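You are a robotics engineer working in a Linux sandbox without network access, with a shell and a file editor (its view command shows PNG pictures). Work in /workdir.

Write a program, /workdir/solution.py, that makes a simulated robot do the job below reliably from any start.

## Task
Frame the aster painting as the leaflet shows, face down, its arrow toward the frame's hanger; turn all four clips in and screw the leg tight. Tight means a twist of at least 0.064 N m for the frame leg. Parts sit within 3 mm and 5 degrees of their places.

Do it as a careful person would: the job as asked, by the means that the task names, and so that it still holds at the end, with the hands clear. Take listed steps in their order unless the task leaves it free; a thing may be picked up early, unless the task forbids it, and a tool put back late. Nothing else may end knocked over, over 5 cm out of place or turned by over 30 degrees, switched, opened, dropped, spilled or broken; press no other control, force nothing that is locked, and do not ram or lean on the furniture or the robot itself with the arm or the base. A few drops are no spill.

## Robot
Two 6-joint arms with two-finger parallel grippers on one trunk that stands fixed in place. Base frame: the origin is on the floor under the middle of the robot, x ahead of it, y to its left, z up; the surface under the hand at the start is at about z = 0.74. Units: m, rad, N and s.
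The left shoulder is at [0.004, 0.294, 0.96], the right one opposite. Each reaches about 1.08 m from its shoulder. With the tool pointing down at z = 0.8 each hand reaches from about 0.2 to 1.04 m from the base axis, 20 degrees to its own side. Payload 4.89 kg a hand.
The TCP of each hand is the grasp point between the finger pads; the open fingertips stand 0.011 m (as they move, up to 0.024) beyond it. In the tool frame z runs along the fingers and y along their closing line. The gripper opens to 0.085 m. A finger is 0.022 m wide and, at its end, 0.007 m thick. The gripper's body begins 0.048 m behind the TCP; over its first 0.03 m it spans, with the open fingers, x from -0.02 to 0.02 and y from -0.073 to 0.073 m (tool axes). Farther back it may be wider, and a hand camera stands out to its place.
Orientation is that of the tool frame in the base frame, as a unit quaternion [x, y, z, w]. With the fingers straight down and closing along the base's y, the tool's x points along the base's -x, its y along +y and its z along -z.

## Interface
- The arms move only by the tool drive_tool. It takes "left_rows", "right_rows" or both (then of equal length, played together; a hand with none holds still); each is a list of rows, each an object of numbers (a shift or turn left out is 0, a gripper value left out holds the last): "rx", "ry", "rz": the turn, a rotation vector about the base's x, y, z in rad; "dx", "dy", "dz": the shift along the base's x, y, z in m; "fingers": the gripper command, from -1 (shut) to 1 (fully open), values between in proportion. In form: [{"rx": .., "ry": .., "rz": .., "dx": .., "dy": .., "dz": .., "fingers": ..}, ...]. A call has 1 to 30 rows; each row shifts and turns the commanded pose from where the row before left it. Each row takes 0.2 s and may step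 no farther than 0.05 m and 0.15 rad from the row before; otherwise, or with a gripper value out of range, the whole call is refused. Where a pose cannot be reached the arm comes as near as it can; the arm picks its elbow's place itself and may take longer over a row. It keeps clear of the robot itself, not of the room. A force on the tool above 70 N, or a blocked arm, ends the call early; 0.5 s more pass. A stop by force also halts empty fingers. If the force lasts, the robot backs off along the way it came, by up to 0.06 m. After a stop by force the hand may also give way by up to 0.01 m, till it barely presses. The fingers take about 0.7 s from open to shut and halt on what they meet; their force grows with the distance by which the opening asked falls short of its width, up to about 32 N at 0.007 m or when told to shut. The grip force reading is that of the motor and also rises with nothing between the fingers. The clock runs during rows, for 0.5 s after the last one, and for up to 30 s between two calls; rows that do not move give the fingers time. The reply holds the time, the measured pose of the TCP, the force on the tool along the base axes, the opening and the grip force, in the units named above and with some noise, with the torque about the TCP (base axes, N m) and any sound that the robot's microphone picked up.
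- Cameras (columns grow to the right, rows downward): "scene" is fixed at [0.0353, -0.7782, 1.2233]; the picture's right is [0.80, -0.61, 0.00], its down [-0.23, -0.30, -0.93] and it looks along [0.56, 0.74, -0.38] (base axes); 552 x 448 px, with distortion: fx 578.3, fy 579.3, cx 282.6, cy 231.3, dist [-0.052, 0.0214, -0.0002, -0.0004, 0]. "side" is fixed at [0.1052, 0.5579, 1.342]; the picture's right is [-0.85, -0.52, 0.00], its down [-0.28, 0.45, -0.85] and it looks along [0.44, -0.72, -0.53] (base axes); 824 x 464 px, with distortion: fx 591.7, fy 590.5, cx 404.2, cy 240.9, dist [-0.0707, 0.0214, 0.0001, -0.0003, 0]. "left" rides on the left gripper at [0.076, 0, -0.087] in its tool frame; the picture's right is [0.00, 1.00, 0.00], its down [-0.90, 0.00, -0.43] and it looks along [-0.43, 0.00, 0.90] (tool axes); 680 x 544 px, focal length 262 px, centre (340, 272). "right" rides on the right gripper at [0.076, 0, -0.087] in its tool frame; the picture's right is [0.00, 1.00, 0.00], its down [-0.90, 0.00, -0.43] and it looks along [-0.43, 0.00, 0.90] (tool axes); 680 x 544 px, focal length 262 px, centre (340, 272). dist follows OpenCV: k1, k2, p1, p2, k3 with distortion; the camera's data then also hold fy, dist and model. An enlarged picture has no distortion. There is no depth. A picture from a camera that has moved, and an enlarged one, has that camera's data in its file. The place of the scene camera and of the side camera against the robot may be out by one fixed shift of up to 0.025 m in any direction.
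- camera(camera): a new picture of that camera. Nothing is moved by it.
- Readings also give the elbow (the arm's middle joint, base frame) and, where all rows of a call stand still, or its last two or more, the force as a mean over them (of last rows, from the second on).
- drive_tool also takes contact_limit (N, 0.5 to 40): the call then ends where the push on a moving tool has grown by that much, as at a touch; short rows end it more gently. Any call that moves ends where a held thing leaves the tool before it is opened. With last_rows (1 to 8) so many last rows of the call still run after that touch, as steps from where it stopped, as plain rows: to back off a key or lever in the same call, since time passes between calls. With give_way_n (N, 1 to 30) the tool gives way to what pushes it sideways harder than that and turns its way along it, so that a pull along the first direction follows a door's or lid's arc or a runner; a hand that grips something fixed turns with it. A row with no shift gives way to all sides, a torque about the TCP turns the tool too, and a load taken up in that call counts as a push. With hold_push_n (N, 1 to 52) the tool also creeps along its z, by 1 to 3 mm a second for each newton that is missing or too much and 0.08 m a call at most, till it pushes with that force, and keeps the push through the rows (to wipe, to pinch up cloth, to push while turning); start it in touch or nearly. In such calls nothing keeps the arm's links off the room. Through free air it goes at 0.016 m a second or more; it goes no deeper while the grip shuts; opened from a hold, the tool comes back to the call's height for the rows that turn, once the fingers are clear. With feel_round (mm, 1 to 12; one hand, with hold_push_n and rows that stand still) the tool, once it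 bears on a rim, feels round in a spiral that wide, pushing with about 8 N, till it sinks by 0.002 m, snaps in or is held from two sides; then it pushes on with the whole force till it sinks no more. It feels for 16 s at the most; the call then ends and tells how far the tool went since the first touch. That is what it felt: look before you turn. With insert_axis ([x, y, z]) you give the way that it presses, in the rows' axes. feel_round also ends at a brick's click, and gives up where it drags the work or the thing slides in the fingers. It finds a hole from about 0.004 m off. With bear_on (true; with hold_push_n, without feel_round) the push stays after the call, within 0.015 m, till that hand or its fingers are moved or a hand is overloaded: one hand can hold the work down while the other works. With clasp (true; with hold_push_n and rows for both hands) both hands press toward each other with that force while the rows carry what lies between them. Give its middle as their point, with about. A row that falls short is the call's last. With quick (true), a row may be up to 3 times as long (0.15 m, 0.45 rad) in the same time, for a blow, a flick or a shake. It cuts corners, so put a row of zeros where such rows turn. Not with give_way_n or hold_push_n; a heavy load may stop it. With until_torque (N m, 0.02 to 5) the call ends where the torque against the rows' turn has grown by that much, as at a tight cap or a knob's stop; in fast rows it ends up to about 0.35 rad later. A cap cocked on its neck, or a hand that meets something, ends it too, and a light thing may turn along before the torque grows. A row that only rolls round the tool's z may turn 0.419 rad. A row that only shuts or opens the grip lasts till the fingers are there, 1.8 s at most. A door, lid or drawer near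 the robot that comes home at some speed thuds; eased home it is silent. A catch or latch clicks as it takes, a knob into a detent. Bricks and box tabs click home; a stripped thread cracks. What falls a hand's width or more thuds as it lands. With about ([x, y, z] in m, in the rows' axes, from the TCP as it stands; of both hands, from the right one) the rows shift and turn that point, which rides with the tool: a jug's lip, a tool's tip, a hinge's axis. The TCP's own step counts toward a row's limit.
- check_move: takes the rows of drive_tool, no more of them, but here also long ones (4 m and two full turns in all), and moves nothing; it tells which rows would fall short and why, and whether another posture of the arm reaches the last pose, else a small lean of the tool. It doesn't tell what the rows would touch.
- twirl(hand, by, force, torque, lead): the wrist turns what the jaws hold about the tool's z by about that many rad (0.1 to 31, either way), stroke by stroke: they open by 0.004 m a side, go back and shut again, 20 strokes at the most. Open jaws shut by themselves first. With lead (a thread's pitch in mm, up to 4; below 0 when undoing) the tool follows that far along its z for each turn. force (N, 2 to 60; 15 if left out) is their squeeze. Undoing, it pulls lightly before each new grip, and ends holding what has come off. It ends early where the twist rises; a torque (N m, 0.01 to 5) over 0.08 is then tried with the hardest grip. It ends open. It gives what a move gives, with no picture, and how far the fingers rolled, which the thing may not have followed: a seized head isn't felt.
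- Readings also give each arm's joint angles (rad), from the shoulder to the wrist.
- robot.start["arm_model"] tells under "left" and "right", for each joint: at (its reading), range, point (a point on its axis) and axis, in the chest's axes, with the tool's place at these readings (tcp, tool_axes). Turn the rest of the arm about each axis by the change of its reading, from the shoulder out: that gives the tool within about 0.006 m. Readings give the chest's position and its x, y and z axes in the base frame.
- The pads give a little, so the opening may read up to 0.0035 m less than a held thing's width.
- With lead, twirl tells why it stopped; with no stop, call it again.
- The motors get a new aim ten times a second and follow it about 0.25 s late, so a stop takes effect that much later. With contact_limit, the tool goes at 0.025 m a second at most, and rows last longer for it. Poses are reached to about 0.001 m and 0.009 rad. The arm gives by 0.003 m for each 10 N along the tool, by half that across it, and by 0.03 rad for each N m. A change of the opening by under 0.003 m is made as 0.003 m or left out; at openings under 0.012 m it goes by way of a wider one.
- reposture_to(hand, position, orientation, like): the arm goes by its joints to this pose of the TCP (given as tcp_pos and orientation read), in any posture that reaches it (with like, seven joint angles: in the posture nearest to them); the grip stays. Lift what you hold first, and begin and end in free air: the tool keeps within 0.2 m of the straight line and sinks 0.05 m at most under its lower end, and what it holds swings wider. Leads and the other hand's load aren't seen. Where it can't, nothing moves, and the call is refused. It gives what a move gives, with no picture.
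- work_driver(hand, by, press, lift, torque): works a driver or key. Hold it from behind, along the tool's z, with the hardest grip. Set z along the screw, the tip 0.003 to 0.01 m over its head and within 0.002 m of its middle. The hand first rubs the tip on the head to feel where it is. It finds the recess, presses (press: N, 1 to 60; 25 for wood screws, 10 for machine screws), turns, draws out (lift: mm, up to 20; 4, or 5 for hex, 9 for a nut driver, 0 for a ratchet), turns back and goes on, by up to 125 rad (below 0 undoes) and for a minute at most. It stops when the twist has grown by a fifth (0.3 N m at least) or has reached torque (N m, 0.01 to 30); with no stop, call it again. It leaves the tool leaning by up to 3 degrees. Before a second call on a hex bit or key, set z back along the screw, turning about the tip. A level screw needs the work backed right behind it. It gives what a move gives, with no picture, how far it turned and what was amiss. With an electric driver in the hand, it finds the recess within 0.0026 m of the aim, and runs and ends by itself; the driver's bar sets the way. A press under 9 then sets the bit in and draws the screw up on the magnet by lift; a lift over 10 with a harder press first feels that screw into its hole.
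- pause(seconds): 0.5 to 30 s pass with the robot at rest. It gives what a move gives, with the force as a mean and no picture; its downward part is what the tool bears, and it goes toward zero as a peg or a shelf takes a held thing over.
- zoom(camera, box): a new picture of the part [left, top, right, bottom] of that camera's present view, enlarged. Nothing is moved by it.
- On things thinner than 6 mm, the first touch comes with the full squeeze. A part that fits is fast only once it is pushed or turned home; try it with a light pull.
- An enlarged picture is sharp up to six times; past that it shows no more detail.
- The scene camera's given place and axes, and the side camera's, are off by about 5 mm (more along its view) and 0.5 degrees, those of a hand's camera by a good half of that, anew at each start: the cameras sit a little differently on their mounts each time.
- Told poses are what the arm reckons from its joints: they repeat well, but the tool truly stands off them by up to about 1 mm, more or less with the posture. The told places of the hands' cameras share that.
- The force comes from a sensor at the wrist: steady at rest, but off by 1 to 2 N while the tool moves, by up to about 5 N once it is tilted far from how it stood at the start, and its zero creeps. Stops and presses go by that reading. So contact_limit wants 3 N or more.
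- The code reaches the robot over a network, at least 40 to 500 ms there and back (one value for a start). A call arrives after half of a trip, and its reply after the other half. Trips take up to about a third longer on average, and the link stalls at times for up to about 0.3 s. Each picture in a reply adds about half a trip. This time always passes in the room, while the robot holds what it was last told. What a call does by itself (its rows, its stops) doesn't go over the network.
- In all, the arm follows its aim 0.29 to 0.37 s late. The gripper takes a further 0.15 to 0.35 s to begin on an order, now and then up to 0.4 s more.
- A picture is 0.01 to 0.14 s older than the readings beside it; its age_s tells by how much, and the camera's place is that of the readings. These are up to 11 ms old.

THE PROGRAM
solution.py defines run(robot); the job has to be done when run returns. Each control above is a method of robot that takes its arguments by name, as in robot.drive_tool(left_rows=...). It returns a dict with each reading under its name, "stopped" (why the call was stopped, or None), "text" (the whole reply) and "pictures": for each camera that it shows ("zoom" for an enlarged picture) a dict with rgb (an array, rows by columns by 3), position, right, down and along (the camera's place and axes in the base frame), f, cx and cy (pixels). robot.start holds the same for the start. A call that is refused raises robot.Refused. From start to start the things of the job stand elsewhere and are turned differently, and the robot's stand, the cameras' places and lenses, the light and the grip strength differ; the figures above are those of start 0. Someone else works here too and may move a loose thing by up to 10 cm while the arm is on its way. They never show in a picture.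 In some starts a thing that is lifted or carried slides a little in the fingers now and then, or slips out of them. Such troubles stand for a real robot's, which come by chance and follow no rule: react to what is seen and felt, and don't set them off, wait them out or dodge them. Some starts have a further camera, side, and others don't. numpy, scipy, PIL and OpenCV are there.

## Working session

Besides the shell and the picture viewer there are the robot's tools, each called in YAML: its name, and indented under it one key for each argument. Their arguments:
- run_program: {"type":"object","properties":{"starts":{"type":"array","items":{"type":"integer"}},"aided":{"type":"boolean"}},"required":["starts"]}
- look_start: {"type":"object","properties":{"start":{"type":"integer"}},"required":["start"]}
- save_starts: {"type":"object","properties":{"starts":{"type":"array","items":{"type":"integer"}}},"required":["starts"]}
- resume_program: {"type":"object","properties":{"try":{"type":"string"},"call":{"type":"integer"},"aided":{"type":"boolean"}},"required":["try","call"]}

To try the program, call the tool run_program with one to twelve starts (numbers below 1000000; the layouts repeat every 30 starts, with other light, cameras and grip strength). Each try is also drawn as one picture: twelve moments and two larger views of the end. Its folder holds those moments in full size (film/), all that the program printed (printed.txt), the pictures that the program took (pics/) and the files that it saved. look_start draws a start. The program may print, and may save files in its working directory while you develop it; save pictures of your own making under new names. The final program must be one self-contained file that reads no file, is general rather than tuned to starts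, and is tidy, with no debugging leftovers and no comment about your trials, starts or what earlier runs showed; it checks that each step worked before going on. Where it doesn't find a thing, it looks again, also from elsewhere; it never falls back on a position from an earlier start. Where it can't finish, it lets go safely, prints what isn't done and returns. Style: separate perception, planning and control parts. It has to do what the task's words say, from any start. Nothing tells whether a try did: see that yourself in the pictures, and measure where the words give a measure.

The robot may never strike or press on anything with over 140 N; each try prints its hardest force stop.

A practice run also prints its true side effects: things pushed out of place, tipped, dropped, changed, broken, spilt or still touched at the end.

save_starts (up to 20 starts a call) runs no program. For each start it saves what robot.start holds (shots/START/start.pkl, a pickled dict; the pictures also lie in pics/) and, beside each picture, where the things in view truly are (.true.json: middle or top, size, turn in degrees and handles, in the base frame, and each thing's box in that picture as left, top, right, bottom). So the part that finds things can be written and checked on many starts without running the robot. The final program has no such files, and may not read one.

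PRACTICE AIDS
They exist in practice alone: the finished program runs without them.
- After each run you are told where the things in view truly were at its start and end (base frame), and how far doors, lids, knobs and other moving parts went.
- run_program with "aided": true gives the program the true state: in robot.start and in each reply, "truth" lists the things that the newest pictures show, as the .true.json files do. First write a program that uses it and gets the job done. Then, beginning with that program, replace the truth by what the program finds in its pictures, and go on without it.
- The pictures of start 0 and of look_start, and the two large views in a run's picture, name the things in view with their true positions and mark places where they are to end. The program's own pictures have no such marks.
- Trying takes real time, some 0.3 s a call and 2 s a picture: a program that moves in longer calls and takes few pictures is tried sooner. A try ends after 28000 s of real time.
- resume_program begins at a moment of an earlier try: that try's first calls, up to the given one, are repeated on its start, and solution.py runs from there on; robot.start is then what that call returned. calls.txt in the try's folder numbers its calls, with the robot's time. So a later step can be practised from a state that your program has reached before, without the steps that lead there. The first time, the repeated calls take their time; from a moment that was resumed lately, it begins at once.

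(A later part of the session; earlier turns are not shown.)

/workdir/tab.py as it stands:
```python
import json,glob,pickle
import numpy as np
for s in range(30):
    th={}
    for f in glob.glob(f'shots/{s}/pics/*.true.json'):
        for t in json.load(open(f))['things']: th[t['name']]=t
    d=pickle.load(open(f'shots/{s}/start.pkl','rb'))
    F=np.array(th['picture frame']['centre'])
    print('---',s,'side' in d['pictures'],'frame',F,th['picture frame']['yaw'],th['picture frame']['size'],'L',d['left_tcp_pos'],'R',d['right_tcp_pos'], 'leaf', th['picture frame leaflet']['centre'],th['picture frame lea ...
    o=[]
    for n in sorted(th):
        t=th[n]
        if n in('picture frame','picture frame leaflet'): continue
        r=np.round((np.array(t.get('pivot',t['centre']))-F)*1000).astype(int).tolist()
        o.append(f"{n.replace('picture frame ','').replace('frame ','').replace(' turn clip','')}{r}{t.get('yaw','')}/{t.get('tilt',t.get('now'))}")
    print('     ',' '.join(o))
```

```bash
cd /workdir; sed -i "s/    F=np.array(th\['picture frame'\]\['centre'\])/    if 'picture frame' not in th: print('---',s,'NOFRAME',list(d['pictures']),{k:v['centre'] for k,v in th.items()}); continue\n    F=np.array(th['picture frame']['centre'])/" tab.py; python3 tab.py | tail -n +37
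cat > mont.py <<'E'
import pickle,cv2,numpy as np,sys
for cam,(w,h) in (('scene',(368,299)),('left',(368,294)),('right',(368,294))):
    ims=[]
    for s in range(30):
        d=pickle.load(open(f'shots/{s}/start.pkl','rb'))
        im=cv2.resize(d['pictures'][cam]['rgb'][:,:,::-1],(w,h),interpolation=cv2.INTER_AREA).copy()
        cv2.putText(im,str(s),(5,20),0,0.7,(0,0,255),2)
        ims.append(im)
    for k in range(2):
        rows=[np.hstack(ims[k*15+i*5:k*15+i*5+5]) for i in range(3)]
        cv2.imwrite(f'pics/m_{cam}{k}.png',np.vstack(rows))
E
python3 mont.py
```

```text
--- 18 NOFRAME ['scene', 'right', 'left', 'side'] {'acrylic pane': [0.295, -0.275, 0.799], 'window mount': [0.43, 0.205, 0.799], 'aster painting': [0.43, -0.275, 0.799], 'frame backboard': [0.291, 0.205, 0.799], 'frame leg': [0.26, -0.105, 0.788], 'light switch rocker': [0.985, 0.3, 1.143], 'picture frame leaflet': [0.681, -0.089, 0.873], 'far turn clip': [0.458, -0.003, 0.767], 'left turn clip': [0.402, 0.048, 0.767]}
--- 19 True frame [ 0.4   -0.035  0.757] -90.0 [0.192, 0.142, 0.017] L [0.5332, 0.1739, 1.0942] R [0.6738, -0.366, 1.0086] leaf [0.677, -0.023, 0.873] -89.0
      acrylic pane[-105, -240, 42]-90.0/90 aster painting[30, -240, 42]-90.0/90 far[58, 42, 7]/0.0 backboard[-109, 240, 42]-90.0/91 leg[-140, -70, 31]-90.0/0 left[-8, 83, 7]/0.0 drawing board[-30, 0, -7]-90.0/0 right[8, -83, 7]/0.0 window mount[30, 240, 42]-90.0/90
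--- 20 True frame [0.4   0.015 0.757] -90.0 [0.192, 0.142, 0.017] L [0.6342, 0.2712, 1.0921] R [0.5356, -0.1654, 1.0775] leaf [0.662, 0.089, 0.873] -91.0
      acrylic pane[-105, -240, 42]-90.0/90 aster painting[30, -240, 42]-90.0/90 far[58, 42, 7]/0.0 backboard[-109, 240, 42]-90.0/91 leg[-140, -70, 31]-90.0/0 left[-8, 83, 7]/0.0 near[-58, -38, 7]/0.0 drawing board[-30, 0, -7]-90.0/0 right[8, -83, 7]/0.0 window mount[30, 240, 42]-90.0/90
--- 21 True frame [0.4   0.015 0.757] -90.0 [0.192, 0.142, 0.017] L [0.5179, 0.2135, 1.0628] R [0.5767, -0.209, 1.0933] leaf [0.674, 0.105, 0.873] -101.0
      acrylic pane[-105, -240, 42]-90.0/90 aster painting[30, -240, 42]-90.0/90 far[58, 42, 7]/0.0 backboard[-109, 240, 42]-90.0/91 leg[-140, -70, 31]-90.0/0 left[-8, 83, 7]/0.0 near[-58, -38, 7]/0.0 drawing board[-30, 0, -7]-90.0/0 right[8, -83, 7]/0.0 window mount[30, 240, 42]-90.0/90
--- 22 True frame [0.4   0.015 0.757] -90.0 [0.192, 0.142, 0.017] L [0.6463, 0.2412, 1.019] R [0.6588, -0.3483, 1.0538] leaf [0.668, -0.063, 0.873] -92.0
      acrylic pane[-105, -240, 42]-90.0/90 aster painting[30, -240, 42]-90.0/90 far[58, 42, 7]/0.0 backboard[-109, 240, 42]-90.0/91 leg[-140, -70, 31]-90.0/0 left[-8, 83, 7]/0.0 light switch rocker[587, 335, 386]/7.0 window mount[30, 240, 42]-90.0/90
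--- 23 True frame [0.45  0.015 0.757] -90.0 [0.192, 0.142, 0.017] L [0.5639, 0.2017, 0.9905] R [0.6569, -0.2424, 1.037] leaf [0.727, 0.073, 0.873] -94.0
      acrylic pane[-105, -240, 42]-90.0/90 aster painting[30, -240, 42]-90.0/90 far[58, 42, 7]/0.0 backboard[-109, 240, 42]-90.0/91 leg[-140, -70, 31]-90.0/0 left[-8, 83, 7]/0.0 near[-58, -38, 7]/0.0 drawing board[-30, 0, -7]-90.0/0 right[8, -83, 7]/0.0 window mount[30, 240, 42]-90.0/90
--- 24 True frame [0.4   0.015 0.757] -90.0 [0.192, 0.142, 0.017] L [0.6363, 0.2653, 1.01] R [0.6491, -0.3356, 0.9935] leaf [0.673, 0.066, 0.873] -95.0
      acrylic pane[-105, -240, 42]-90.0/90 aster painting[30, -240, 42]-90.0/90 far[58, 42, 7]/0.0 backboard[-109, 240, 42]-90.0/91 leg[-140, -70, 31]-90.0/0 left[-8, 83, 7]/0.0 light switch rocker[587, 335, 386]/7.0 right[8, -83, 7]/0.0 window mount[30, 240, 42]-90.0/90
--- 25 True frame [0.4   0.015 0.757] -90.0 [0.192, 0.142, 0.017] L [0.5792, 0.24, 1.0864] R [0.609, -0.2134, 1.0758] leaf [0.64, 0.105, 0.873] -89.0
      acrylic pane[-105, -240, 42]-90.0/90 aster painting[30, -240, 42]-90.0/90 far[58, 42, 7]/0.0 backboard[-109, 240, 42]-90.0/91 leg[-140, -70, 31]-90.0/0 left[-8, 83, 7]/0.0 near[-58, -38, 7]/0.0 right[8, -83, 7]/0.0 window mount[30, 240, 42]-90.0/90
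--- 26 True frame [0.4   0.065 0.757] -90.0 [0.192, 0.142, 0.017] L [0.6495, 0.3696, 0.9873] R [0.5875, -0.1214, 1.0797] leaf [0.69, 0.112, 0.873] -100.0
      acrylic pane[-105, -240, 42]-90.0/90 aster painting[30, -240, 42]-90.0/90 far[58, 42, 7]/0.0 backboard[-109, 240, 42]-90.0/91 leg[-140, -70, 31]-90.0/0 left[-8, 83, 7]/0.0 light switch rocker[587, 335, 386]/7.0 drawing board[-30, 0, -7]-90.0/0 right[8, -83, 7]/0.0 window mount[30, 240, 42]-90.0/90
--- 27 True frame [0.4   0.015 0.757] -90.0 [0.192, 0.142, 0.017] L [0.581, 0.2076, 1.0631] R [0.575, -0.2082, 1.0143] leaf [0.673, -0.027, 0.873] -97.0
      acrylic pane[-105, -240, 42]-90.0/90 aster painting[30, -240, 42]-90.0/90 far[58, 42, 7]/0.0 backboard[-109, 240, 42]-90.0/91 leg[-140, -70, 31]-90.0/0 left[-8, 83, 7]/0.0 light switch rocker[587, 335, 386]/7.0 near[-58, -38, 7]/0.0 drawing board[-30, 0, -7]-90.0/0 right[8, -83, 7]/0.0 window mount[30, 240, 42]-90.0/90
--- 28 True frame [ 0.45  -0.085  0.757] -90.0 [0.192, 0.142, 0.017] L [0.55, 0.1085, 0.994] R [0.6569, -0.4523, 1.0769] leaf [0.692, -0.125, 0.873] -90.0
      acrylic pane[-105, -240, 42]-90.0/90 aster painting[30, -240, 42]-90.0/90 far[58, 42, 7]/0.0 backboard[-109, 240, 42]-90.0/91 leg[-140, -70, 31]-90.0/0 left[-8, 83, 7]/0.0 near[-58, -38, 7]/0.0 drawing board[-30, 0, -7]-90.0/0 right[8, -83, 7]/0.0 window mount[30, 240, 42]-90.0/90
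--- 29 True frame [0.4   0.065 0.757] -90.0 [0.192, 0.142, 0.017] L [0.5729, 0.2869, 1.0524] R [0.544, -0.1356, 1.0502] leaf [0.656, 0.12, 0.873] -84.0
      acrylic pane[-105, -240, 42]-90.0/90 aster painting[30, -240, 42]-90.0/90 far[58, 42, 7]/0.0 backboard[-109, 240, 42]-90.0/91 leg[-140, -70, 31]-90.0/0 left[-8, 83, 7]/0.0 light switch rocker[587, 335, 386]/7.0 near[-58, -38, 7]/0.0 drawing board[-30, 0, -7]-90.0/0 right[8, -83, 7]/0.0 window mount[30, 240, 42]-90.0/90
```

View /workdir/pics/m_scene0.png

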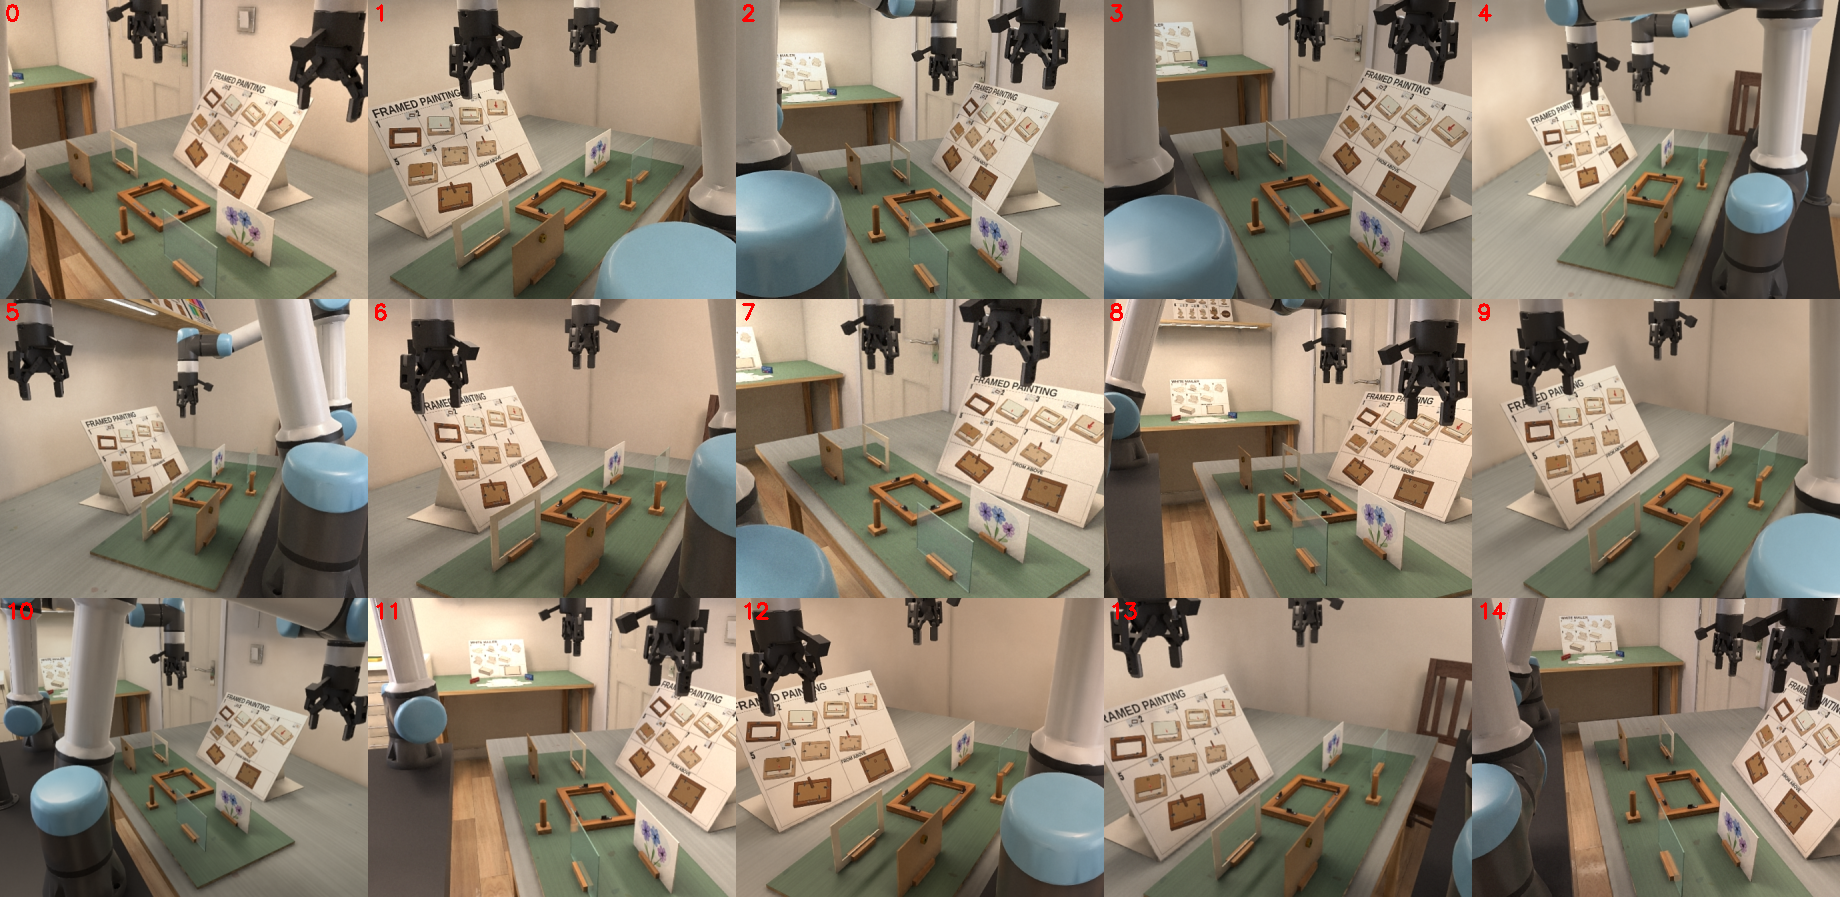

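View /workdir/pics/m_left1.png

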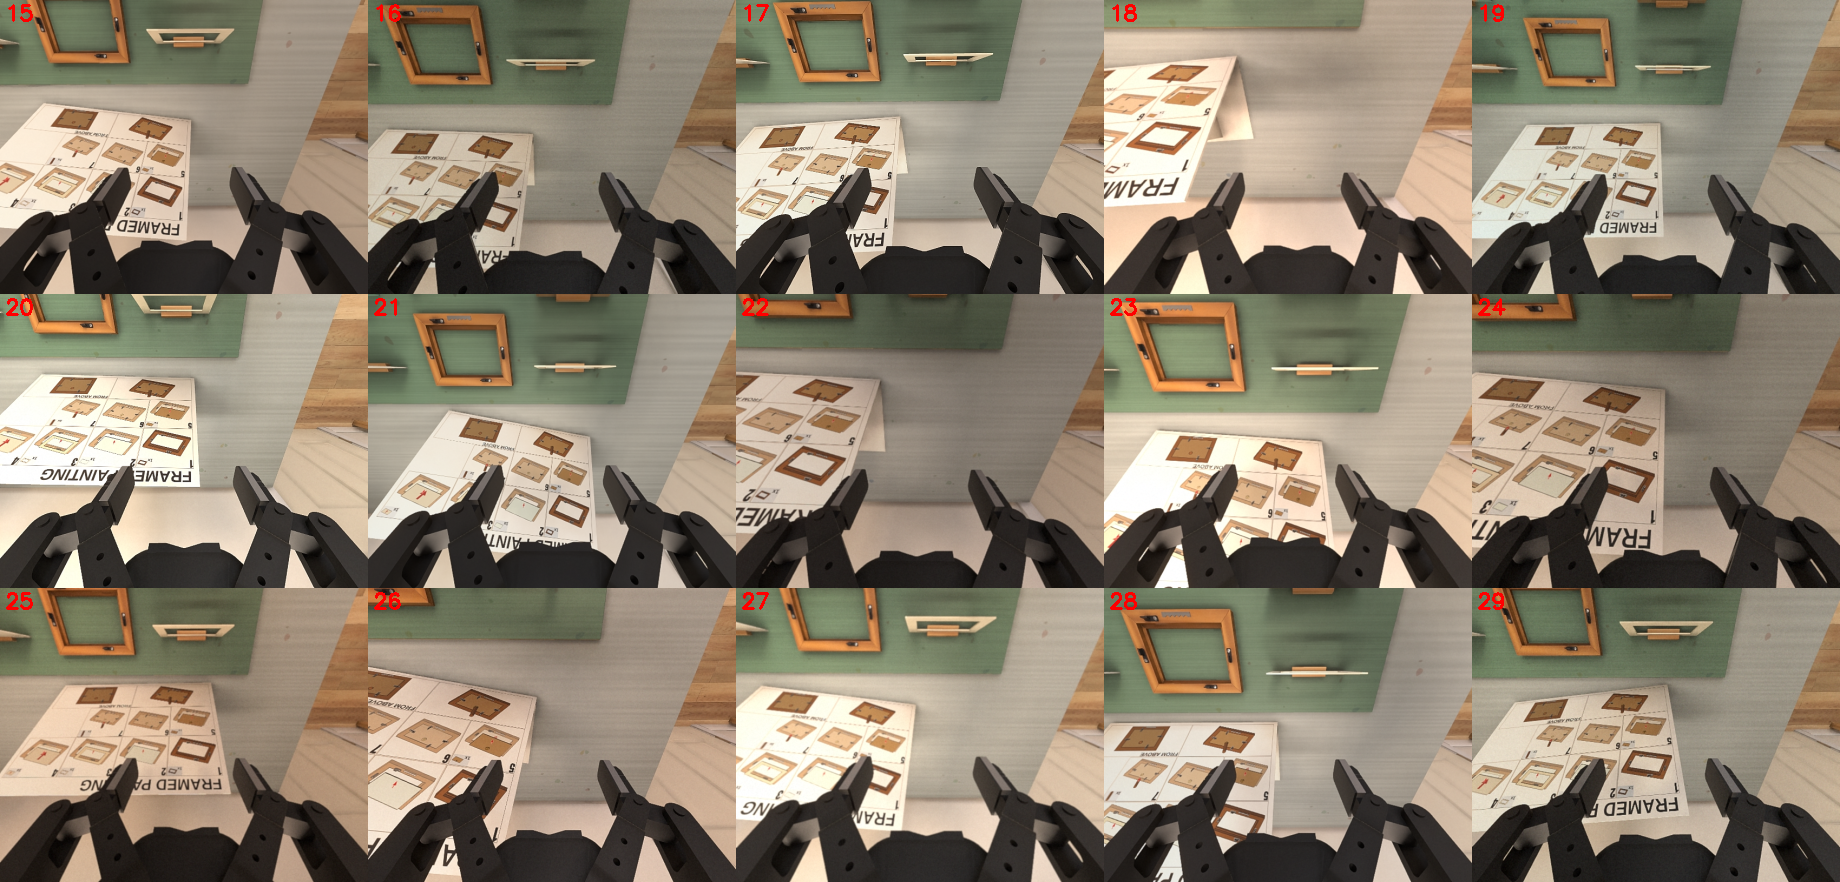

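```bash
cd /workdir; cat > solution.py <<'E'
import numpy as np
def run(robot):
    r=robot.zoom(camera='scene',box=[0,85,290,360])
    print(r['text']); print({k:(v if k!='rgb' else v.shape) for k,v in r['pictures']['zoom'].items()})
    for b in ([0,120,150,240],[100,120,250,240],[30,200,180,320],[130,180,280,300]):
        robot.zoom(camera='scene',box=b)
    robot.zoom(camera='scene',box=[210,230,370,350])
    robot.zoom(camera='scene',box=[200,300,320,440])
    robot.zoom(camera='scene',box=[310,170,440,320])
E
```

```text
(no output)
```

run_program:
  starts: [1]

```text
start 1: the program ran to its end; ended at 1 s after 8 calls; force stops 0; side effects: none; picture: runs/004_start1/film.png
truly, at the start (base frame, m): acrylic pane middle [0.345, -0.275, 0.799], turned -90.0 degrees; window mount middle [0.48, 0.205, 0.799], turned -90.0 degrees; aster painting middle [0.48, -0.275, 0.799], turned -90.0 degrees; frame backboard middle [0.341, 0.205, 0.799], turned -90.0 degrees; frame leg middle [0.31, -0.105, 0.788], turned -90.0 degrees; picture frame leaflet middle [0.709, 0.033, 0.873], turned -90.0 degrees; left turn clip middle [0.452, 0.048, 0.767], turned to 0.0 degrees (shut 0.0, open 90.0); far turn clip middle [0.508, -0.003, 0.767], turned to 0.0 degrees (shut 0.0, open 90.0); picture frame middle [0.45, -0.035, 0.757], turned -90.0 degrees; picture frame drawing board middle [0.42, -0.035, 0.75], turned -90.0 degrees; right turn clip middle [0.448, -0.118, 0.767], turned to 0.0 degrees (shut 0.0, open 90.0); near turn clip middle [0.392, -0.083, 0.767], turned to 0.0 degrees (shut 0.0, open 90.0)
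truly, at the end (base frame, m): acrylic pane middle [0.345, -0.275, 0.799], turned -90.0 degrees; window mount middle [0.48, 0.205, 0.799], turned -90.0 degrees; aster painting middle [0.48, -0.275, 0.799], turned -90.0 degrees; frame backboard middle [0.341, 0.205, 0.799], turned -90.0 degrees; frame leg middle [0.31, -0.105, 0.788], turned -90.0 degrees; picture frame leaflet middle [0.709, 0.033, 0.873], turned -90.0 degrees; left turn clip middle [0.452, 0.048, 0.767], turned to 0.0 degrees (shut 0.0, open 90.0); far turn clip middle [0.508, -0.003, 0.767], turned to 0.0 degrees (shut 0.0, open 90.0); picture frame middle [0.45, -0.035, 0.757], turned -90.0 degrees; picture frame drawing board middle [0.42, -0.035, 0.75], turned -90.0 degrees; right turn clip middle [0.448, -0.118, 0.767], turned to 0.0 degrees (shut 0.0, open 90.0); near turn clip middle [0.392, -0.083, 0.767], turned to 0.0 degrees (shut 0.0, open 90.0)
truly, parts that move: left turn clip turns from 0 (shut) to 90 (open) degrees: 0 at the start, 0 to 0 on the way, 0 at the end; far turn clip turns from 0 (shut) to 90 (open) degrees: 0 at the start, 0 to 0 on the way, 0 at the end; right turn clip turns from 0 (shut) to 90 (open) degrees: 0 at the start, 0 to 0 on the way, 0 at the end; near turn clip turns from 0 (shut) to 90 (open) degrees: 0 at the start, 0 to 0 on the way, 0 at the end
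1.61 times; it has an f, cx and cy of its own
{'position': array([0.0021, 0.6591, 1.2138]), 'right': array([-0.8338, -0.5521,  0.    ]), 'down': array([-0.2054,  0.3102, -0.9282]), 'along': array([ 0.5124, -0.7739, -0.372 ]), 'f': 936.6, 'cx': 468.9, 'cy': 238.9, 'age_s': 0.035, 'rgb': (449, 552, 3)}
```

```bash
cd /workdir; ls runs/004_start1 runs/004_start1/*/; cat runs/004_start1/calls.txt; python3 -c "
import cv2,glob,numpy as np
fs=sorted(glob.glob('runs/004_start1/pics/*zoom*.png'))
ims=[cv2.imread(f) for f in fs]
print([i.shape for i in ims])
def pad(i):
    o=np.zeros((460,560,3),np.uint8); o[:i.shape[0],:i.shape[1]]=i[:460,:560]; return o
ims=[pad(i) for i in ims]
cv2.imwrite('pics/z1.png',np.vstack([np.hstack(ims[1:3]),np.hstack(ims[3:5])]))
cv2.imwrite('pics/z2.png',np.vstack([np.hstack([ims[0],ims[5]]),np.hstack(ims[6:8])]))
"
```

```text
runs/004_start1:
calls.txt
film
film.png
pics
printed.txt
solution.py

runs/004_start1/film/:
00_0s.png
01_0s.png
02_0s.png
03_0s.png
04_0s.png
05_0s.png
06_1s.png
07_1s.png
08_1s.png
09_1s.png
10_1s.png
11_1s.png

runs/004_start1/pics/:
000_left.json
000_left.png
000_right.json
000_right.png
000_scene.json
000_scene.png
000_side.json
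000_side.png
001_zoom.json
001_zoom.png
002_zoom.json
002_zoom.png
003_zoom.json
003_zoom.png
004_zoom.json
004_zoom.png
005_zoom.json
005_zoom.png
006_zoom.json
006_zoom.png
007_zoom.json
007_zoom.png
008_zoom.json
008_zoom.png
1 0.1 s zoom
2 0.3 s zoom
3 0.5 s zoom
4 0.6 s zoom
5 0.8 s zoom
6 1.0 s zoom
7 1.2 s zoom
8 1.4 s zoom
[(449, 552, 3), (449, 552, 3), (449, 552, 3), (449, 552, 3), (449, 552, 3), (449, 552, 3), (449, 552, 3), (449, 552, 3)]
```

View /workdir/pics/z1.png

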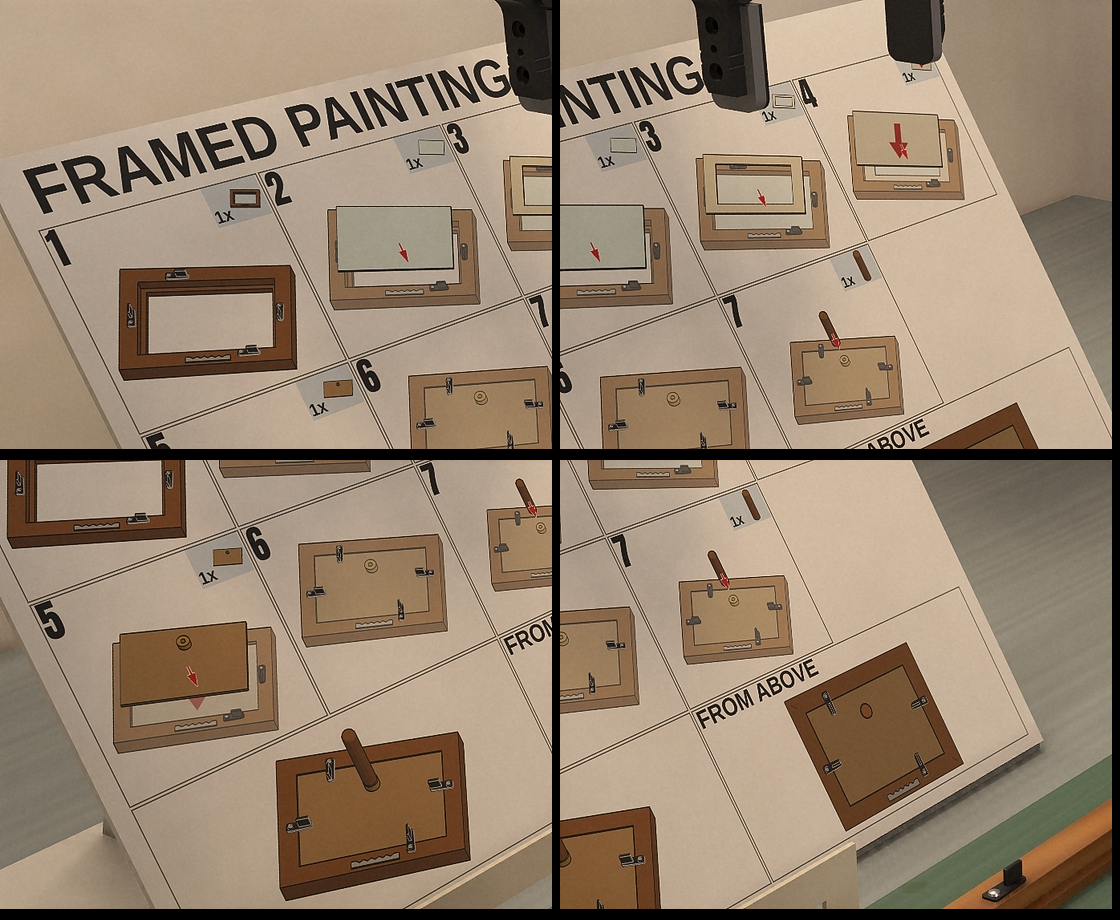

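View /workdir/pics/z2.png

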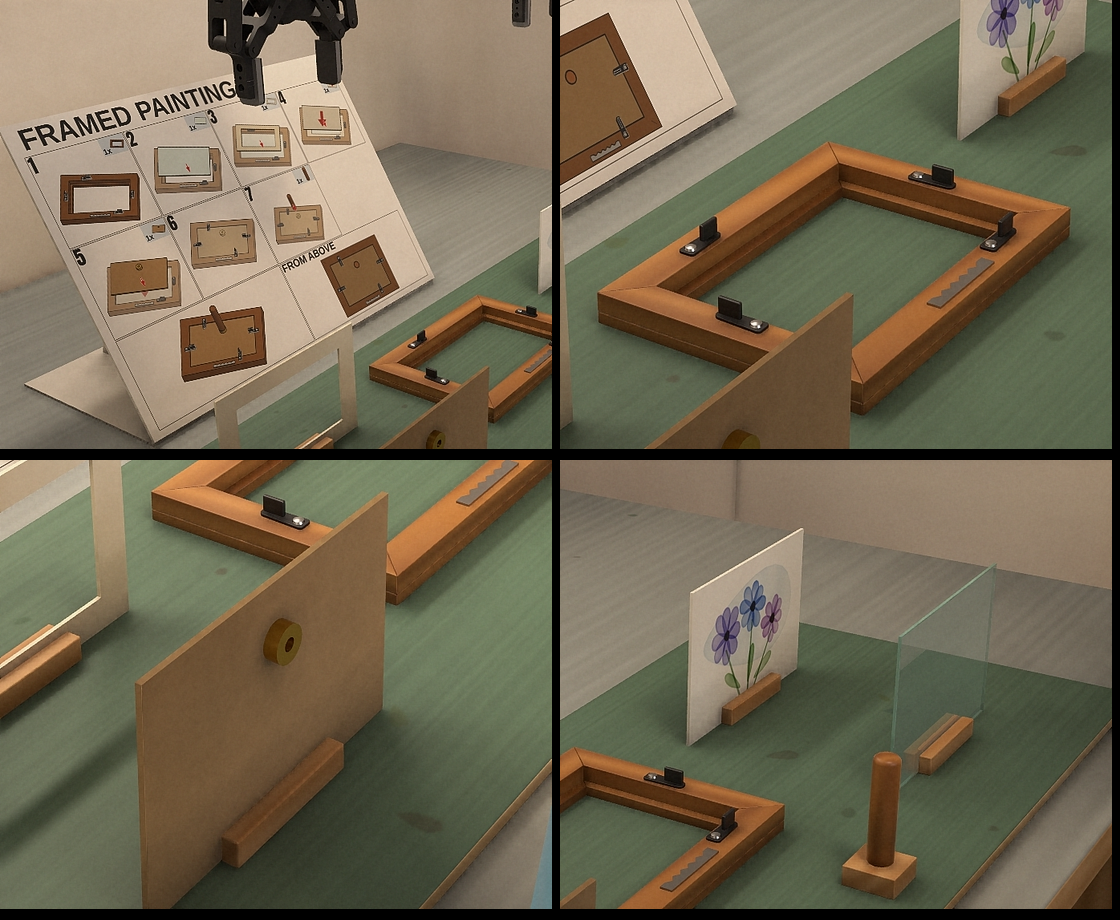

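```bash
cd /workdir; mkdir -p dev; cat > dev/base.py <<'E'
import numpy as np, pickle, time
from scipy.spatial.transform import Rotation as Rot
def tool(z,y):
    z=np.array(z,float);z/=np.linalg.norm(z);y=np.array(y,float);y-=z*(y@z);y/=np.linalg.norm(y)
    return np.column_stack([np.cross(y,z),y,z])
def yawdown(deg):
    return Rot.from_euler('z',deg,degrees=True).as_matrix()@tool([0,0,-1],[0,1,0])
class Arm:
    def __init__(s,robot,side,st):
        s.robot=robot;s.side=side;s.st=st
    @property
    def p(s): return np.array(s.st['r'][s.side+'_tcp_pos'],float)
    @property
    def R(s): return Rot.from_quat(s.st['r'][s.side+'_orientation']).as_matrix()
    def g(s,k): return s.st['r'][s.side+'_'+k]
    def rows(s,p,R=None,step=0.045,turn=0.14,fingers=None,p0=None,R0=None):
        p0=s.p if p0 is None else p0; R0=s.R if R0 is None else R0
        d=np.array(p)-p0; w=np.zeros(3) if R is None else Rot.from_matrix(R@R0.T).as_rotvec()
        n=int(max(1,np.ceil(np.linalg.norm(d)/step),np.ceil(np.linalg.norm(w)/turn)))
        row=dict(zip(('dx','dy','dz','rx','ry','rz'),map(float,np.r_[d,w]/n)))
        if fingers is not None: row['fingers']=fingers
        return [dict(row) for _ in range(n)]
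    def drive(s,rows,**k):
        for i in range(0,len(rows),30):
            t=time.time()
            r=s.robot.drive_tool(**{s.side+'_rows':rows[i:i+30]},**k); s.st['r']=r
            print(s.side,'t',r['time_s'],'p',s.p,'F',s.g('contact_force'),'M',s.g('moment'),'gap',s.g('finger_gap'),s.g('grasp_force'),'stop',r['stopped'],list(r.get('pictures',{})),'%.1fs'%(time.time()-t))
            if r['stopped']: break
        return r
    def go(s,p,R=None,step=0.045,turn=0.14,fingers=None,**k):
        return s.drive(s.rows(p,R,step,turn,fingers),**k)
    def grip(s,f): return s.drive([{'fingers':f}])
def arms(robot):
    st={'r':robot.start}
    return Arm(robot,'left',st),Arm(robot,'right',st)
def proj(pic,P):
    d=np.array(P)-pic['position']; z=d@pic['along']
    return np.array([pic['cx']+pic['f']*(d@pic['right'])/z,pic['cy']+pic['f']*(d@pic['down'])/z])
def zoom_at(robot,cam,pic,P,half):
    u,v=proj(pic,P)
    return robot.zoom(camera=cam,box=[int(u-half),int(v-half*.8),int(u+half),int(v+half*.8)])
E
cat > dev/e1.py <<'E'
def run(robot):
    L,R=arms(robot)
    F=np.array([0.45,-0.035,0.764])
    r=L.go(F+[0.0,0.0,0.14],yawdown(0)); print(r['text']); print([k for k in r])
    r=robot.camera(camera='left'); print(r['text']); print([k for k in r]); pic=r['pictures']['left']
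    for o in ([0,0,0],):
        zoom_at(robot,'left',pic,F+o,150)
    for o in ([-.058,-.045,0],[.058,.035,0],[0,.083,0],[-.052,.077,0],[.052,-.077,0]):
        r=zoom_at(robot,'left',pic,F+o,57)
    print(r['text'],[k for k in r])
    L.grip(-1)
    robot.camera(camera='left')
    robot.camera(camera='scene')
    robot.camera(camera='side')
    # press on rim, floor
    L.go(F+[0.061,-0.03,0.05])
    L.go(F+[0.061,-0.03,0.01],contact_limit=3)
    print(robot.pause(seconds=0.5)['text'])
    L.go(F+[0.061,-0.03,0.05])
    L.go(F+[0.0,0.0,0.05])
    L.go(F+[0.0,0.0,-0.01],contact_limit=3)
    L.go(L.p+[0,0,0.003])
    robot.camera(camera='scene')
    r=L.go(L.p+[0.06,0,0.0],contact_limit=5); print(r['text'])
    L.go(L.p+[-0.01,0,0.0])
    L.go(L.p+[0,0,0.1])
E
cat dev/base.py dev/e1.py > solution.py
```

```text
(no output)
```

run_program:
  starts: [1]
  aided: true

```text
start 1: the program ran to its end; ended at 21 s after 23 calls; force stops 0; side effects: none; picture: runs/005_start1/film.png
truly, at the start (base frame, m): acrylic pane middle [0.345, -0.275, 0.799], turned -90.0 degrees; window mount middle [0.48, 0.205, 0.799], turned -90.0 degrees; aster painting middle [0.48, -0.275, 0.799], turned -90.0 degrees; frame backboard middle [0.341, 0.205, 0.799], turned -90.0 degrees; frame leg middle [0.31, -0.105, 0.788], turned -90.0 degrees; picture frame leaflet middle [0.709, 0.033, 0.873], turned -90.0 degrees; left turn clip middle [0.452, 0.048, 0.767], turned to 0.0 degrees (shut 0.0, open 90.0); far turn clip middle [0.508, -0.003, 0.767], turned to 0.0 degrees (shut 0.0, open 90.0); picture frame middle [0.45, -0.035, 0.757], turned -90.0 degrees; picture frame drawing board middle [0.42, -0.035, 0.75], turned -90.0 degrees; right turn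 clip middle [0.448, -0.118, 0.767], turned to 0.0 degrees (shut 0.0, open 90.0); near turn clip middle [0.392, -0.083, 0.767], turned to 0.0 degrees (shut 0.0, open 90.0)
truly, at the end (base frame, m): acrylic pane middle [0.345, -0.275, 0.799], turned -90.0 degrees; window mount middle [0.48, 0.205, 0.799], turned -90.0 degrees; aster painting middle [0.48, -0.275, 0.799], turned -90.0 degrees; frame backboard middle [0.34, 0.205, 0.799], turned -90.0 degrees; frame leg middle [0.31, -0.105, 0.788], turned -90.0 degrees; far turn clip middle [0.516, -0.003, 0.767], turned to 0.0 degrees (shut 0.0, open 90.0); picture frame middle [0.458, -0.035, 0.757], turned -90.0 degrees; left turn clip middle [0.46, 0.048, 0.767], turned to 0.0 degrees (shut 0.0, open 90.0); right turn clip middle [0.456, -0.118, 0.767], turned to 0.0 degrees (shut 0.0, open 90.0); near turn clip middle [0.4, -0.084, 0.767], turned to 0.0 degrees (shut 0.0, open 90.0); picture frame drawing board middle [0.42, -0.035, 0.75], turned -90.0 degrees; picture frame leaflet middle [0.709, 0.033, 0.873], turned -90.0 degrees
truly, parts that move: left turn clip turns from 0 (shut) to 90 (open) degrees: 0 at the start, 0 to 0 on the way, 0 at the end; far turn clip turns from 0 (shut) to 90 (open) degrees: 0 at the start, 0 to 0 on the way, 0 at the end; right turn clip turns from 0 (shut) to 90 (open) degrees: 0 at the start, 0 to 0 on the way, 0 at the end; near turn clip turns from 0 (shut) to 90 (open) degrees: 0 at the start, 0 to 0 on the way, 0 at the end
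96]
right_tcp_pos: [0.5792, -0.3633, 1.042]
right_orientation: [-0.001, 1.0, -0.002, 0.001]
right_contact_force: [0.4, 0.1, 0.0]
right_mean force: [0.2, 0.17, -0.02]
right_moment: [-0.03, 0.03, -0.01]
right_finger_gap: 0.0852
right_grasp_force: 0.0
right_joint angles: [-0.15, 0.059, 0.0, 1.77, 1.831, 1.574, -0.152]
right_elbow: [0.0859, -0.4169, 1.3841]
chest position: [-0.0001, 0.0, 0.96]
chest axes: [[1.0, 0.0, 0.0], [0.0, 1.0, 0.0], [0.0, 0.0, 1.0]]
left t 11.0 p [ 0.5108 -0.0649  0.8141] F [0.1, 0.7, 0.3] M [-0.09, 0.01, 0.0] gap 0.0 33.2 stop None [] 0.7s
left t 12.2 p [ 0.4496 -0.0349  0.814 ] F [-0.1, -0.1, 0.5] M [0.04, -0.02, 0.02] gap 0.0 34.2 stop None [] 1.1s
left t 14.9 p [ 0.4501 -0.0353  0.7718] F [-0.4, 1.3, 2.2] M [-0.14, -0.04, 0.02] gap 0.0 33.1 stop stopped in row 2 (left hand): the force on the tool changed by as much as was asked; the commanded pose now lies on the row's line, as far along as the tool got [] 1.8s
left t 15.9 p [ 0.45   -0.0354  0.7746] F [-0.5, 0.4, 0.3] M [-0.05, -0.07, 0.01] gap 0.0 34.4 stop None [] 1.0s
left t 18.7 p [ 0.4879 -0.0352  0.7746] F [0.1, 0.6, 0.2] M [-0.06, 0.0, 0.01] gap 0.0 34.1 stop stopped in row 2 (left hand): the force on the tool changed by as much as was asked; the commanded pose now lies on the row's line, as far along as the tool got [] 2.0s
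time_s: 18.7
left_tcp_pos: [0.4879, -0.0352, 0.7746]
left_orientation: [-0.001, 1.0, 0.0, 0.0]
left_contact_force: [0.1, 0.6, 0.2]
left_moment: [-0.06, 0.0, 0.01]
left_finger_gap: 0.0
left_grasp_force: 34.1
left_joint angles: [0.6, 0.618, 0.0, 1.785, 2.405, 1.571, 0.602]
left_elbow: [0.2591, 0.275, 1.306]
right_tcp_pos: [0.5793, -0.3634, 1.042]
right_orientation: [-0.001, 1.0, -0.002, 0.001]
right_contact_force: [0.3, 0.1, 0.2]
right_moment: [-0.02, 0.03, 0.01]
right_finger_gap: 0.0852
right_grasp_force: 0.0
right_joint angles: [-0.15, 0.059, 0.0, 1.77, 1.831, 1.574, -0.152]
right_elbow: [0.0859, -0.4169, 1.3841]
left joints allow a turn about the tool's z of: [3.665, -2.443]
chest position: [0.0, 0.0, 0.96]
chest axes: [[1.0, 0.0, -0.0001], [0.0, 1.0, 0.0], [0.0001, 0.0, 1.0]]
stopped in row 2 (left hand): the force on the tool changed by as much as was asked; the commanded pose now lies on the row's line, as far along as the tool got
left t 19.7 p [ 0.478  -0.0353  0.7746] F [0.5, 1.1, 0.4] M [-0.14, 0.07, 0.01] gap 0.0 34.0 stop None [] 0.5s
left t 21.1 p [ 0.4779 -0.0351  0.8743] F [0.3, 1.1, -0.2] M [-0.14, 0.04, 0.0] gap 0.0 33.9 stop None [] 0.7s
```

```bash
cd /workdir; cat runs/005_start1/printed.txt | cut -c1-400 | head -70; ls runs/005_start1/pics; cat > dev/mont.py <<'E'
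import cv2,sys,numpy as np,os
# usage: mont.py out cols scale files...
out,cols,sc=sys.argv[1],int(sys.argv[2]),float(sys.argv[3])
ims=[]
for f in sys.argv[4:]:
    i=cv2.imread(f); i=cv2.resize(i,None,fx=sc,fy=sc,interpolation=cv2.INTER_AREA)
    cv2.putText(i,'/'.join(f.split('/')[-3::2]),(4,14),0,0.45,(0,255,255),1); ims.append(i)
H=max(i.shape[0] for i in ims);W=max(i.shape[1] for i in ims)
def pad(i):
    o=np.zeros((H,W,3),np.uint8); o[:i.shape[0],:i.shape[1]]=i; return o
ims=[pad(i) for i in ims]
while len(ims)%cols: ims.append(np.zeros((H,W,3),np.uint8))
cv2.imwrite(out,np.vstack([np.hstack(ims[i:i+cols]) for i in range(0,len(ims),cols)]))
E
```

```text
left t 1.8 p [ 0.4498 -0.0352  0.9045] F [0.7, 0.9, 0.3] M [-0.11, 0.1, 0.01] gap 0.0852 0.2 stop None [] 1.1s
time_s: 1.8
left_tcp_pos: [0.4498, -0.0352, 0.9045]
left_orientation: [-0.001, 1.0, 0.001, 0.001]
left_contact_force: [0.7, 0.9, 0.3]
left_moment: [-0.11, 0.1, 0.01]
left_finger_gap: 0.0852
left_grasp_force: 0.2
left_joint angles: [0.639, 0.37, 0.0, 1.766, 2.136, 1.573, 0.641]
left_elbow: [0.1791, 0.3231, 1.3561]
right_tcp_pos: [0.5792, -0.3634, 1.042]
right_orientation: [-0.001, 1.0, -0.002, 0.001]
right_contact_force: [-0.2, 0.1, 0.1]
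right_moment: [-0.02, -0.03, 0.01]
right_finger_gap: 0.0852
right_grasp_force: 0.1
right_joint angles: [-0.15, 0.059, 0.0, 1.77, 1.831, 1.574, -0.152]
right_elbow: [0.0859, -0.4169, 1.3841]
left joints allow a turn about the tool's z of: [3.665, -2.269]
chest position: [-0.0001, -0.0001, 0.96]
chest axes: [[1.0, 0.0, 0.0], [0.0, 1.0, 0.0], [0.0, 0.0, 1.0]]
['stopped', 'text', 'time_s', 'left_tcp_pos', 'left_orientation', 'left_contact_force', 'left_moment', 'left_finger_gap', 'left_grasp_force', 'left_joint angles', 'left_elbow', 'right_tcp_pos', 'right_orientation', 'right_contact_force', 'right_moment', 'right_finger_gap', 'right_grasp_force', 'right_joint angles', 'right_elbow', "left joints allow a turn about the tool's z of", 'chest position', 
taken
['stopped', 'text', 'taken', 'truth', 'pictures']
5.96 times; it has an f, cx and cy of its own ['stopped', 'text', '5.96 times; it has an f, cx and cy of its own', 'truth', 'pictures']
left t 4.8 p [ 0.45   -0.035   0.9045] F [0.5, 1.2, 0.4] M [-0.14, 0.07, 0.01] gap 0.0 34.1 stop None [] 1.0s
left t 6.8 p [ 0.5113 -0.0655  0.8136] F [-0.7, 0.9, 0.3] M [-0.13, -0.12, 0.02] gap 0.0 34.4 stop None [] 0.8s
left t 8.8 p [ 0.5112 -0.0653  0.7876] F [0.1, 0.9, 1.8] M [-0.15, -0.02, 0.02] gap 0.0 32.8 stop stopped in row 1 (left hand): the force on the tool changed by as much as was asked; the commanded pose now lies on the row's line, as far along as the tool got [] 1.5s
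time_s: 10.0
left_tcp_pos: [0.5111, -0.0653, 0.7876]
left_orientation: [-0.001, 1.0, 0.0, 0.0]
left_contact_force: [0.1, 1.2, 1.1]
left_mean force: [0.14, 1.04, 1.15]
left_moment: [-0.15, -0.01, 0.02]
left_finger_gap: 0.0
left_grasp_force: 34.1
left_joint angles: [0.618, 0.66, 0.0, 1.656, 2.318, 1.571, 0.62]
left_elbow: [0.2679, 0.2629, 1.296]
right_tcp_pos: [0.5792, -0.3633, 1.042]
right_orientation: [-0.001, 1.0, -0.002, 0.001]
right_contact_force: [0.4, 0.1, 0.0]
right_mean force: [0.2, 0.17, -0.02]
right_moment: [-0.03, 0.03, -0.01]
right_finger_gap: 0.0852
right_grasp_force: 0.0
right_joint angles: [-0.15, 0.059, 0.0, 1.77, 1.831, 1.574, -0.152]
right_elbow: [0.0859, -0.4169, 1.3841]
chest position: [-0.0001, 0.0, 0.96]
chest axes: [[1.0, 0.0, 0.0], [0.0, 1.0, 0.0], [0.0, 0.0, 1.0]]
left t 11.0 p [ 0.5108 -0.0649  0.8141] F [0.1, 0.7, 0.3] M [-0.09, 0.01, 0.0] gap 0.0 33.2 stop None [] 0.7s
left t 12.2 p [ 0.4496 -0.0349  0.814 ] F [-0.1, -0.1, 0.5] M [0.04, -0.02, 0.02] gap 0.0 34.2 stop None [] 1.1s
left t 14.9 p [ 0.4501 -0.0353  0.7718] F [-0.4, 1.3, 2.2] M [-0.14, -0.04, 0.02] gap 0.0 33.1 stop stopped in row 2 (left hand): the force on the tool changed by as much as was asked; the commanded pose now lies on the row's line, as far along as the tool got [] 1.8s
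left t 15.9 p [ 0.45   -0.0354  0.7746] F [-0.5, 0.4, 0.3] M [-0.05, -0.07, 0.01] gap 0.0 34.4 stop None [] 1.0s
left t 18.7 p [ 0.4879 -0.0352  0.7746] F [0.1, 0.6, 0.2] M [-0.06, 0.0, 0.01] gap 0.0 34.1 stop stopped in row 2 (left hand): the force on the tool changed by as much as was asked; the commanded pose now lies on the row's line, as far along as the tool got [] 2.0s
time_s: 18.7
left_tcp_pos: [0.4879, -0.0352, 0.7746]
left_orientation: [-0.001, 1.0, 0.0, 0.0]
left_contact_force: [0.1, 0.6, 0.2]
left_moment: [-0.06, 0.0, 0.01]
left_finger_gap: 0.0
left_grasp_force: 34.1
left_joint angles: [0.6, 0.618, 0.0, 1.785, 2.405, 1.571, 0.602]
left_elbow: [0.2591, 0.275, 1.306]
right_tcp_pos: [0.5793, -0.3634, 1.042]
right_orientation: [-0.001, 1.0, -0.002, 0.001]
right_contact_force: [0.3, 0.1, 0.2]
right_moment: [-0.02, 0.03, 0.01]
right_finger_gap: 0.0852
right_grasp_force: 0.0
right_joint angles: [-0.15, 0.059, 0.0, 1.77, 1.831, 1.574, -0.152]
000_left.json
000_left.png
000_right.json
000_right.png
000_scene.json
000_scene.png
000_side.json
000_side.png
002_left.json
002_left.png
003_zoom.json
003_zoom.png
004_zoom.json
004_zoom.png
005_zoom.json
005_zoom.png
006_zoom.json
006_zoom.png
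007_zoom.json
007_zoom.png
008_zoom.json
008_zoom.png
010_left.json
010_left.png
011_scene.json
011_scene.png
012_side.json
012_side.png
021_scene.json
021_scene.png
```

View /workdir/runs/005_start1/film.png

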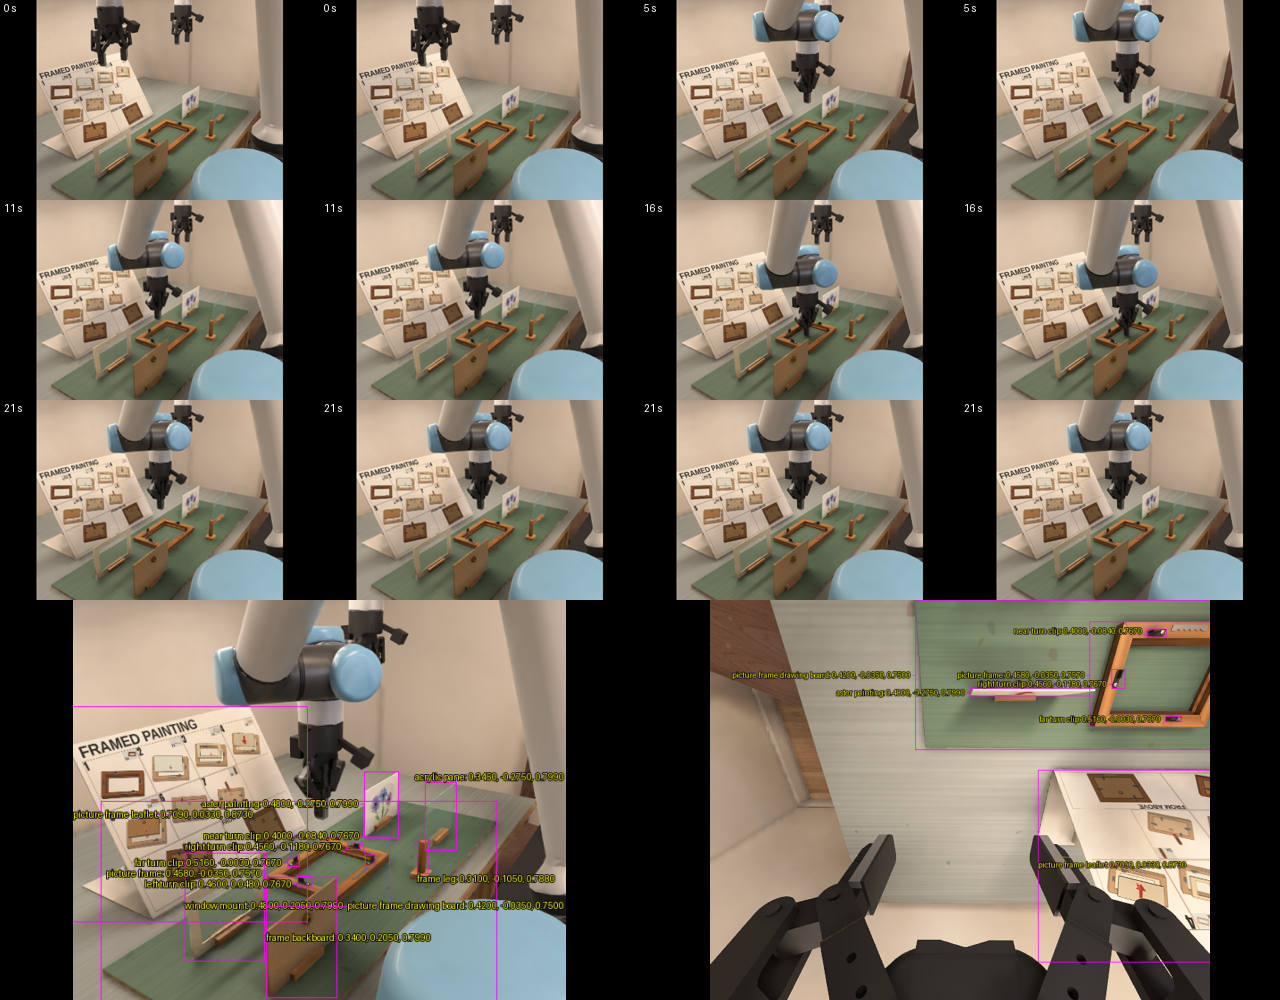

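```bash
cd /workdir; P=runs/005_start1/pics; python3 dev/mont.py pics/a.png 2 1 $P/002_left.png $P/003_zoom.png $P/004_zoom.png $P/005_zoom.png;  python3 dev/mont.py pics/b.png 2 1 $P/006_zoom.png $P/007_zoom.png $P/008_zoom.png $P/010_left.png; cat $P/002_left.json $P/004_zoom.json
```

```text
{"position": [0.3729, -0.0357, 0.9904], "right": [-0.002, 1.0, 0.0016], "down": [0.902, 0.0011, 0.4317], "along": [0.4317, 0.0023, -0.902], "f": 262.5, "cx": 340.0, "cy": 272.0, "age_s": 0.022}{"position": [0.3731, -0.0354, 0.9905], "right": [-0.002, 1.0, 0.0002], "down": [0.9021, 0.0017, 0.4317], "along": [0.4317, 0.001, -0.9021], "f": 1552.1, "cx": 671.1, "cy": 863.3, "age_s": 0.017}
```

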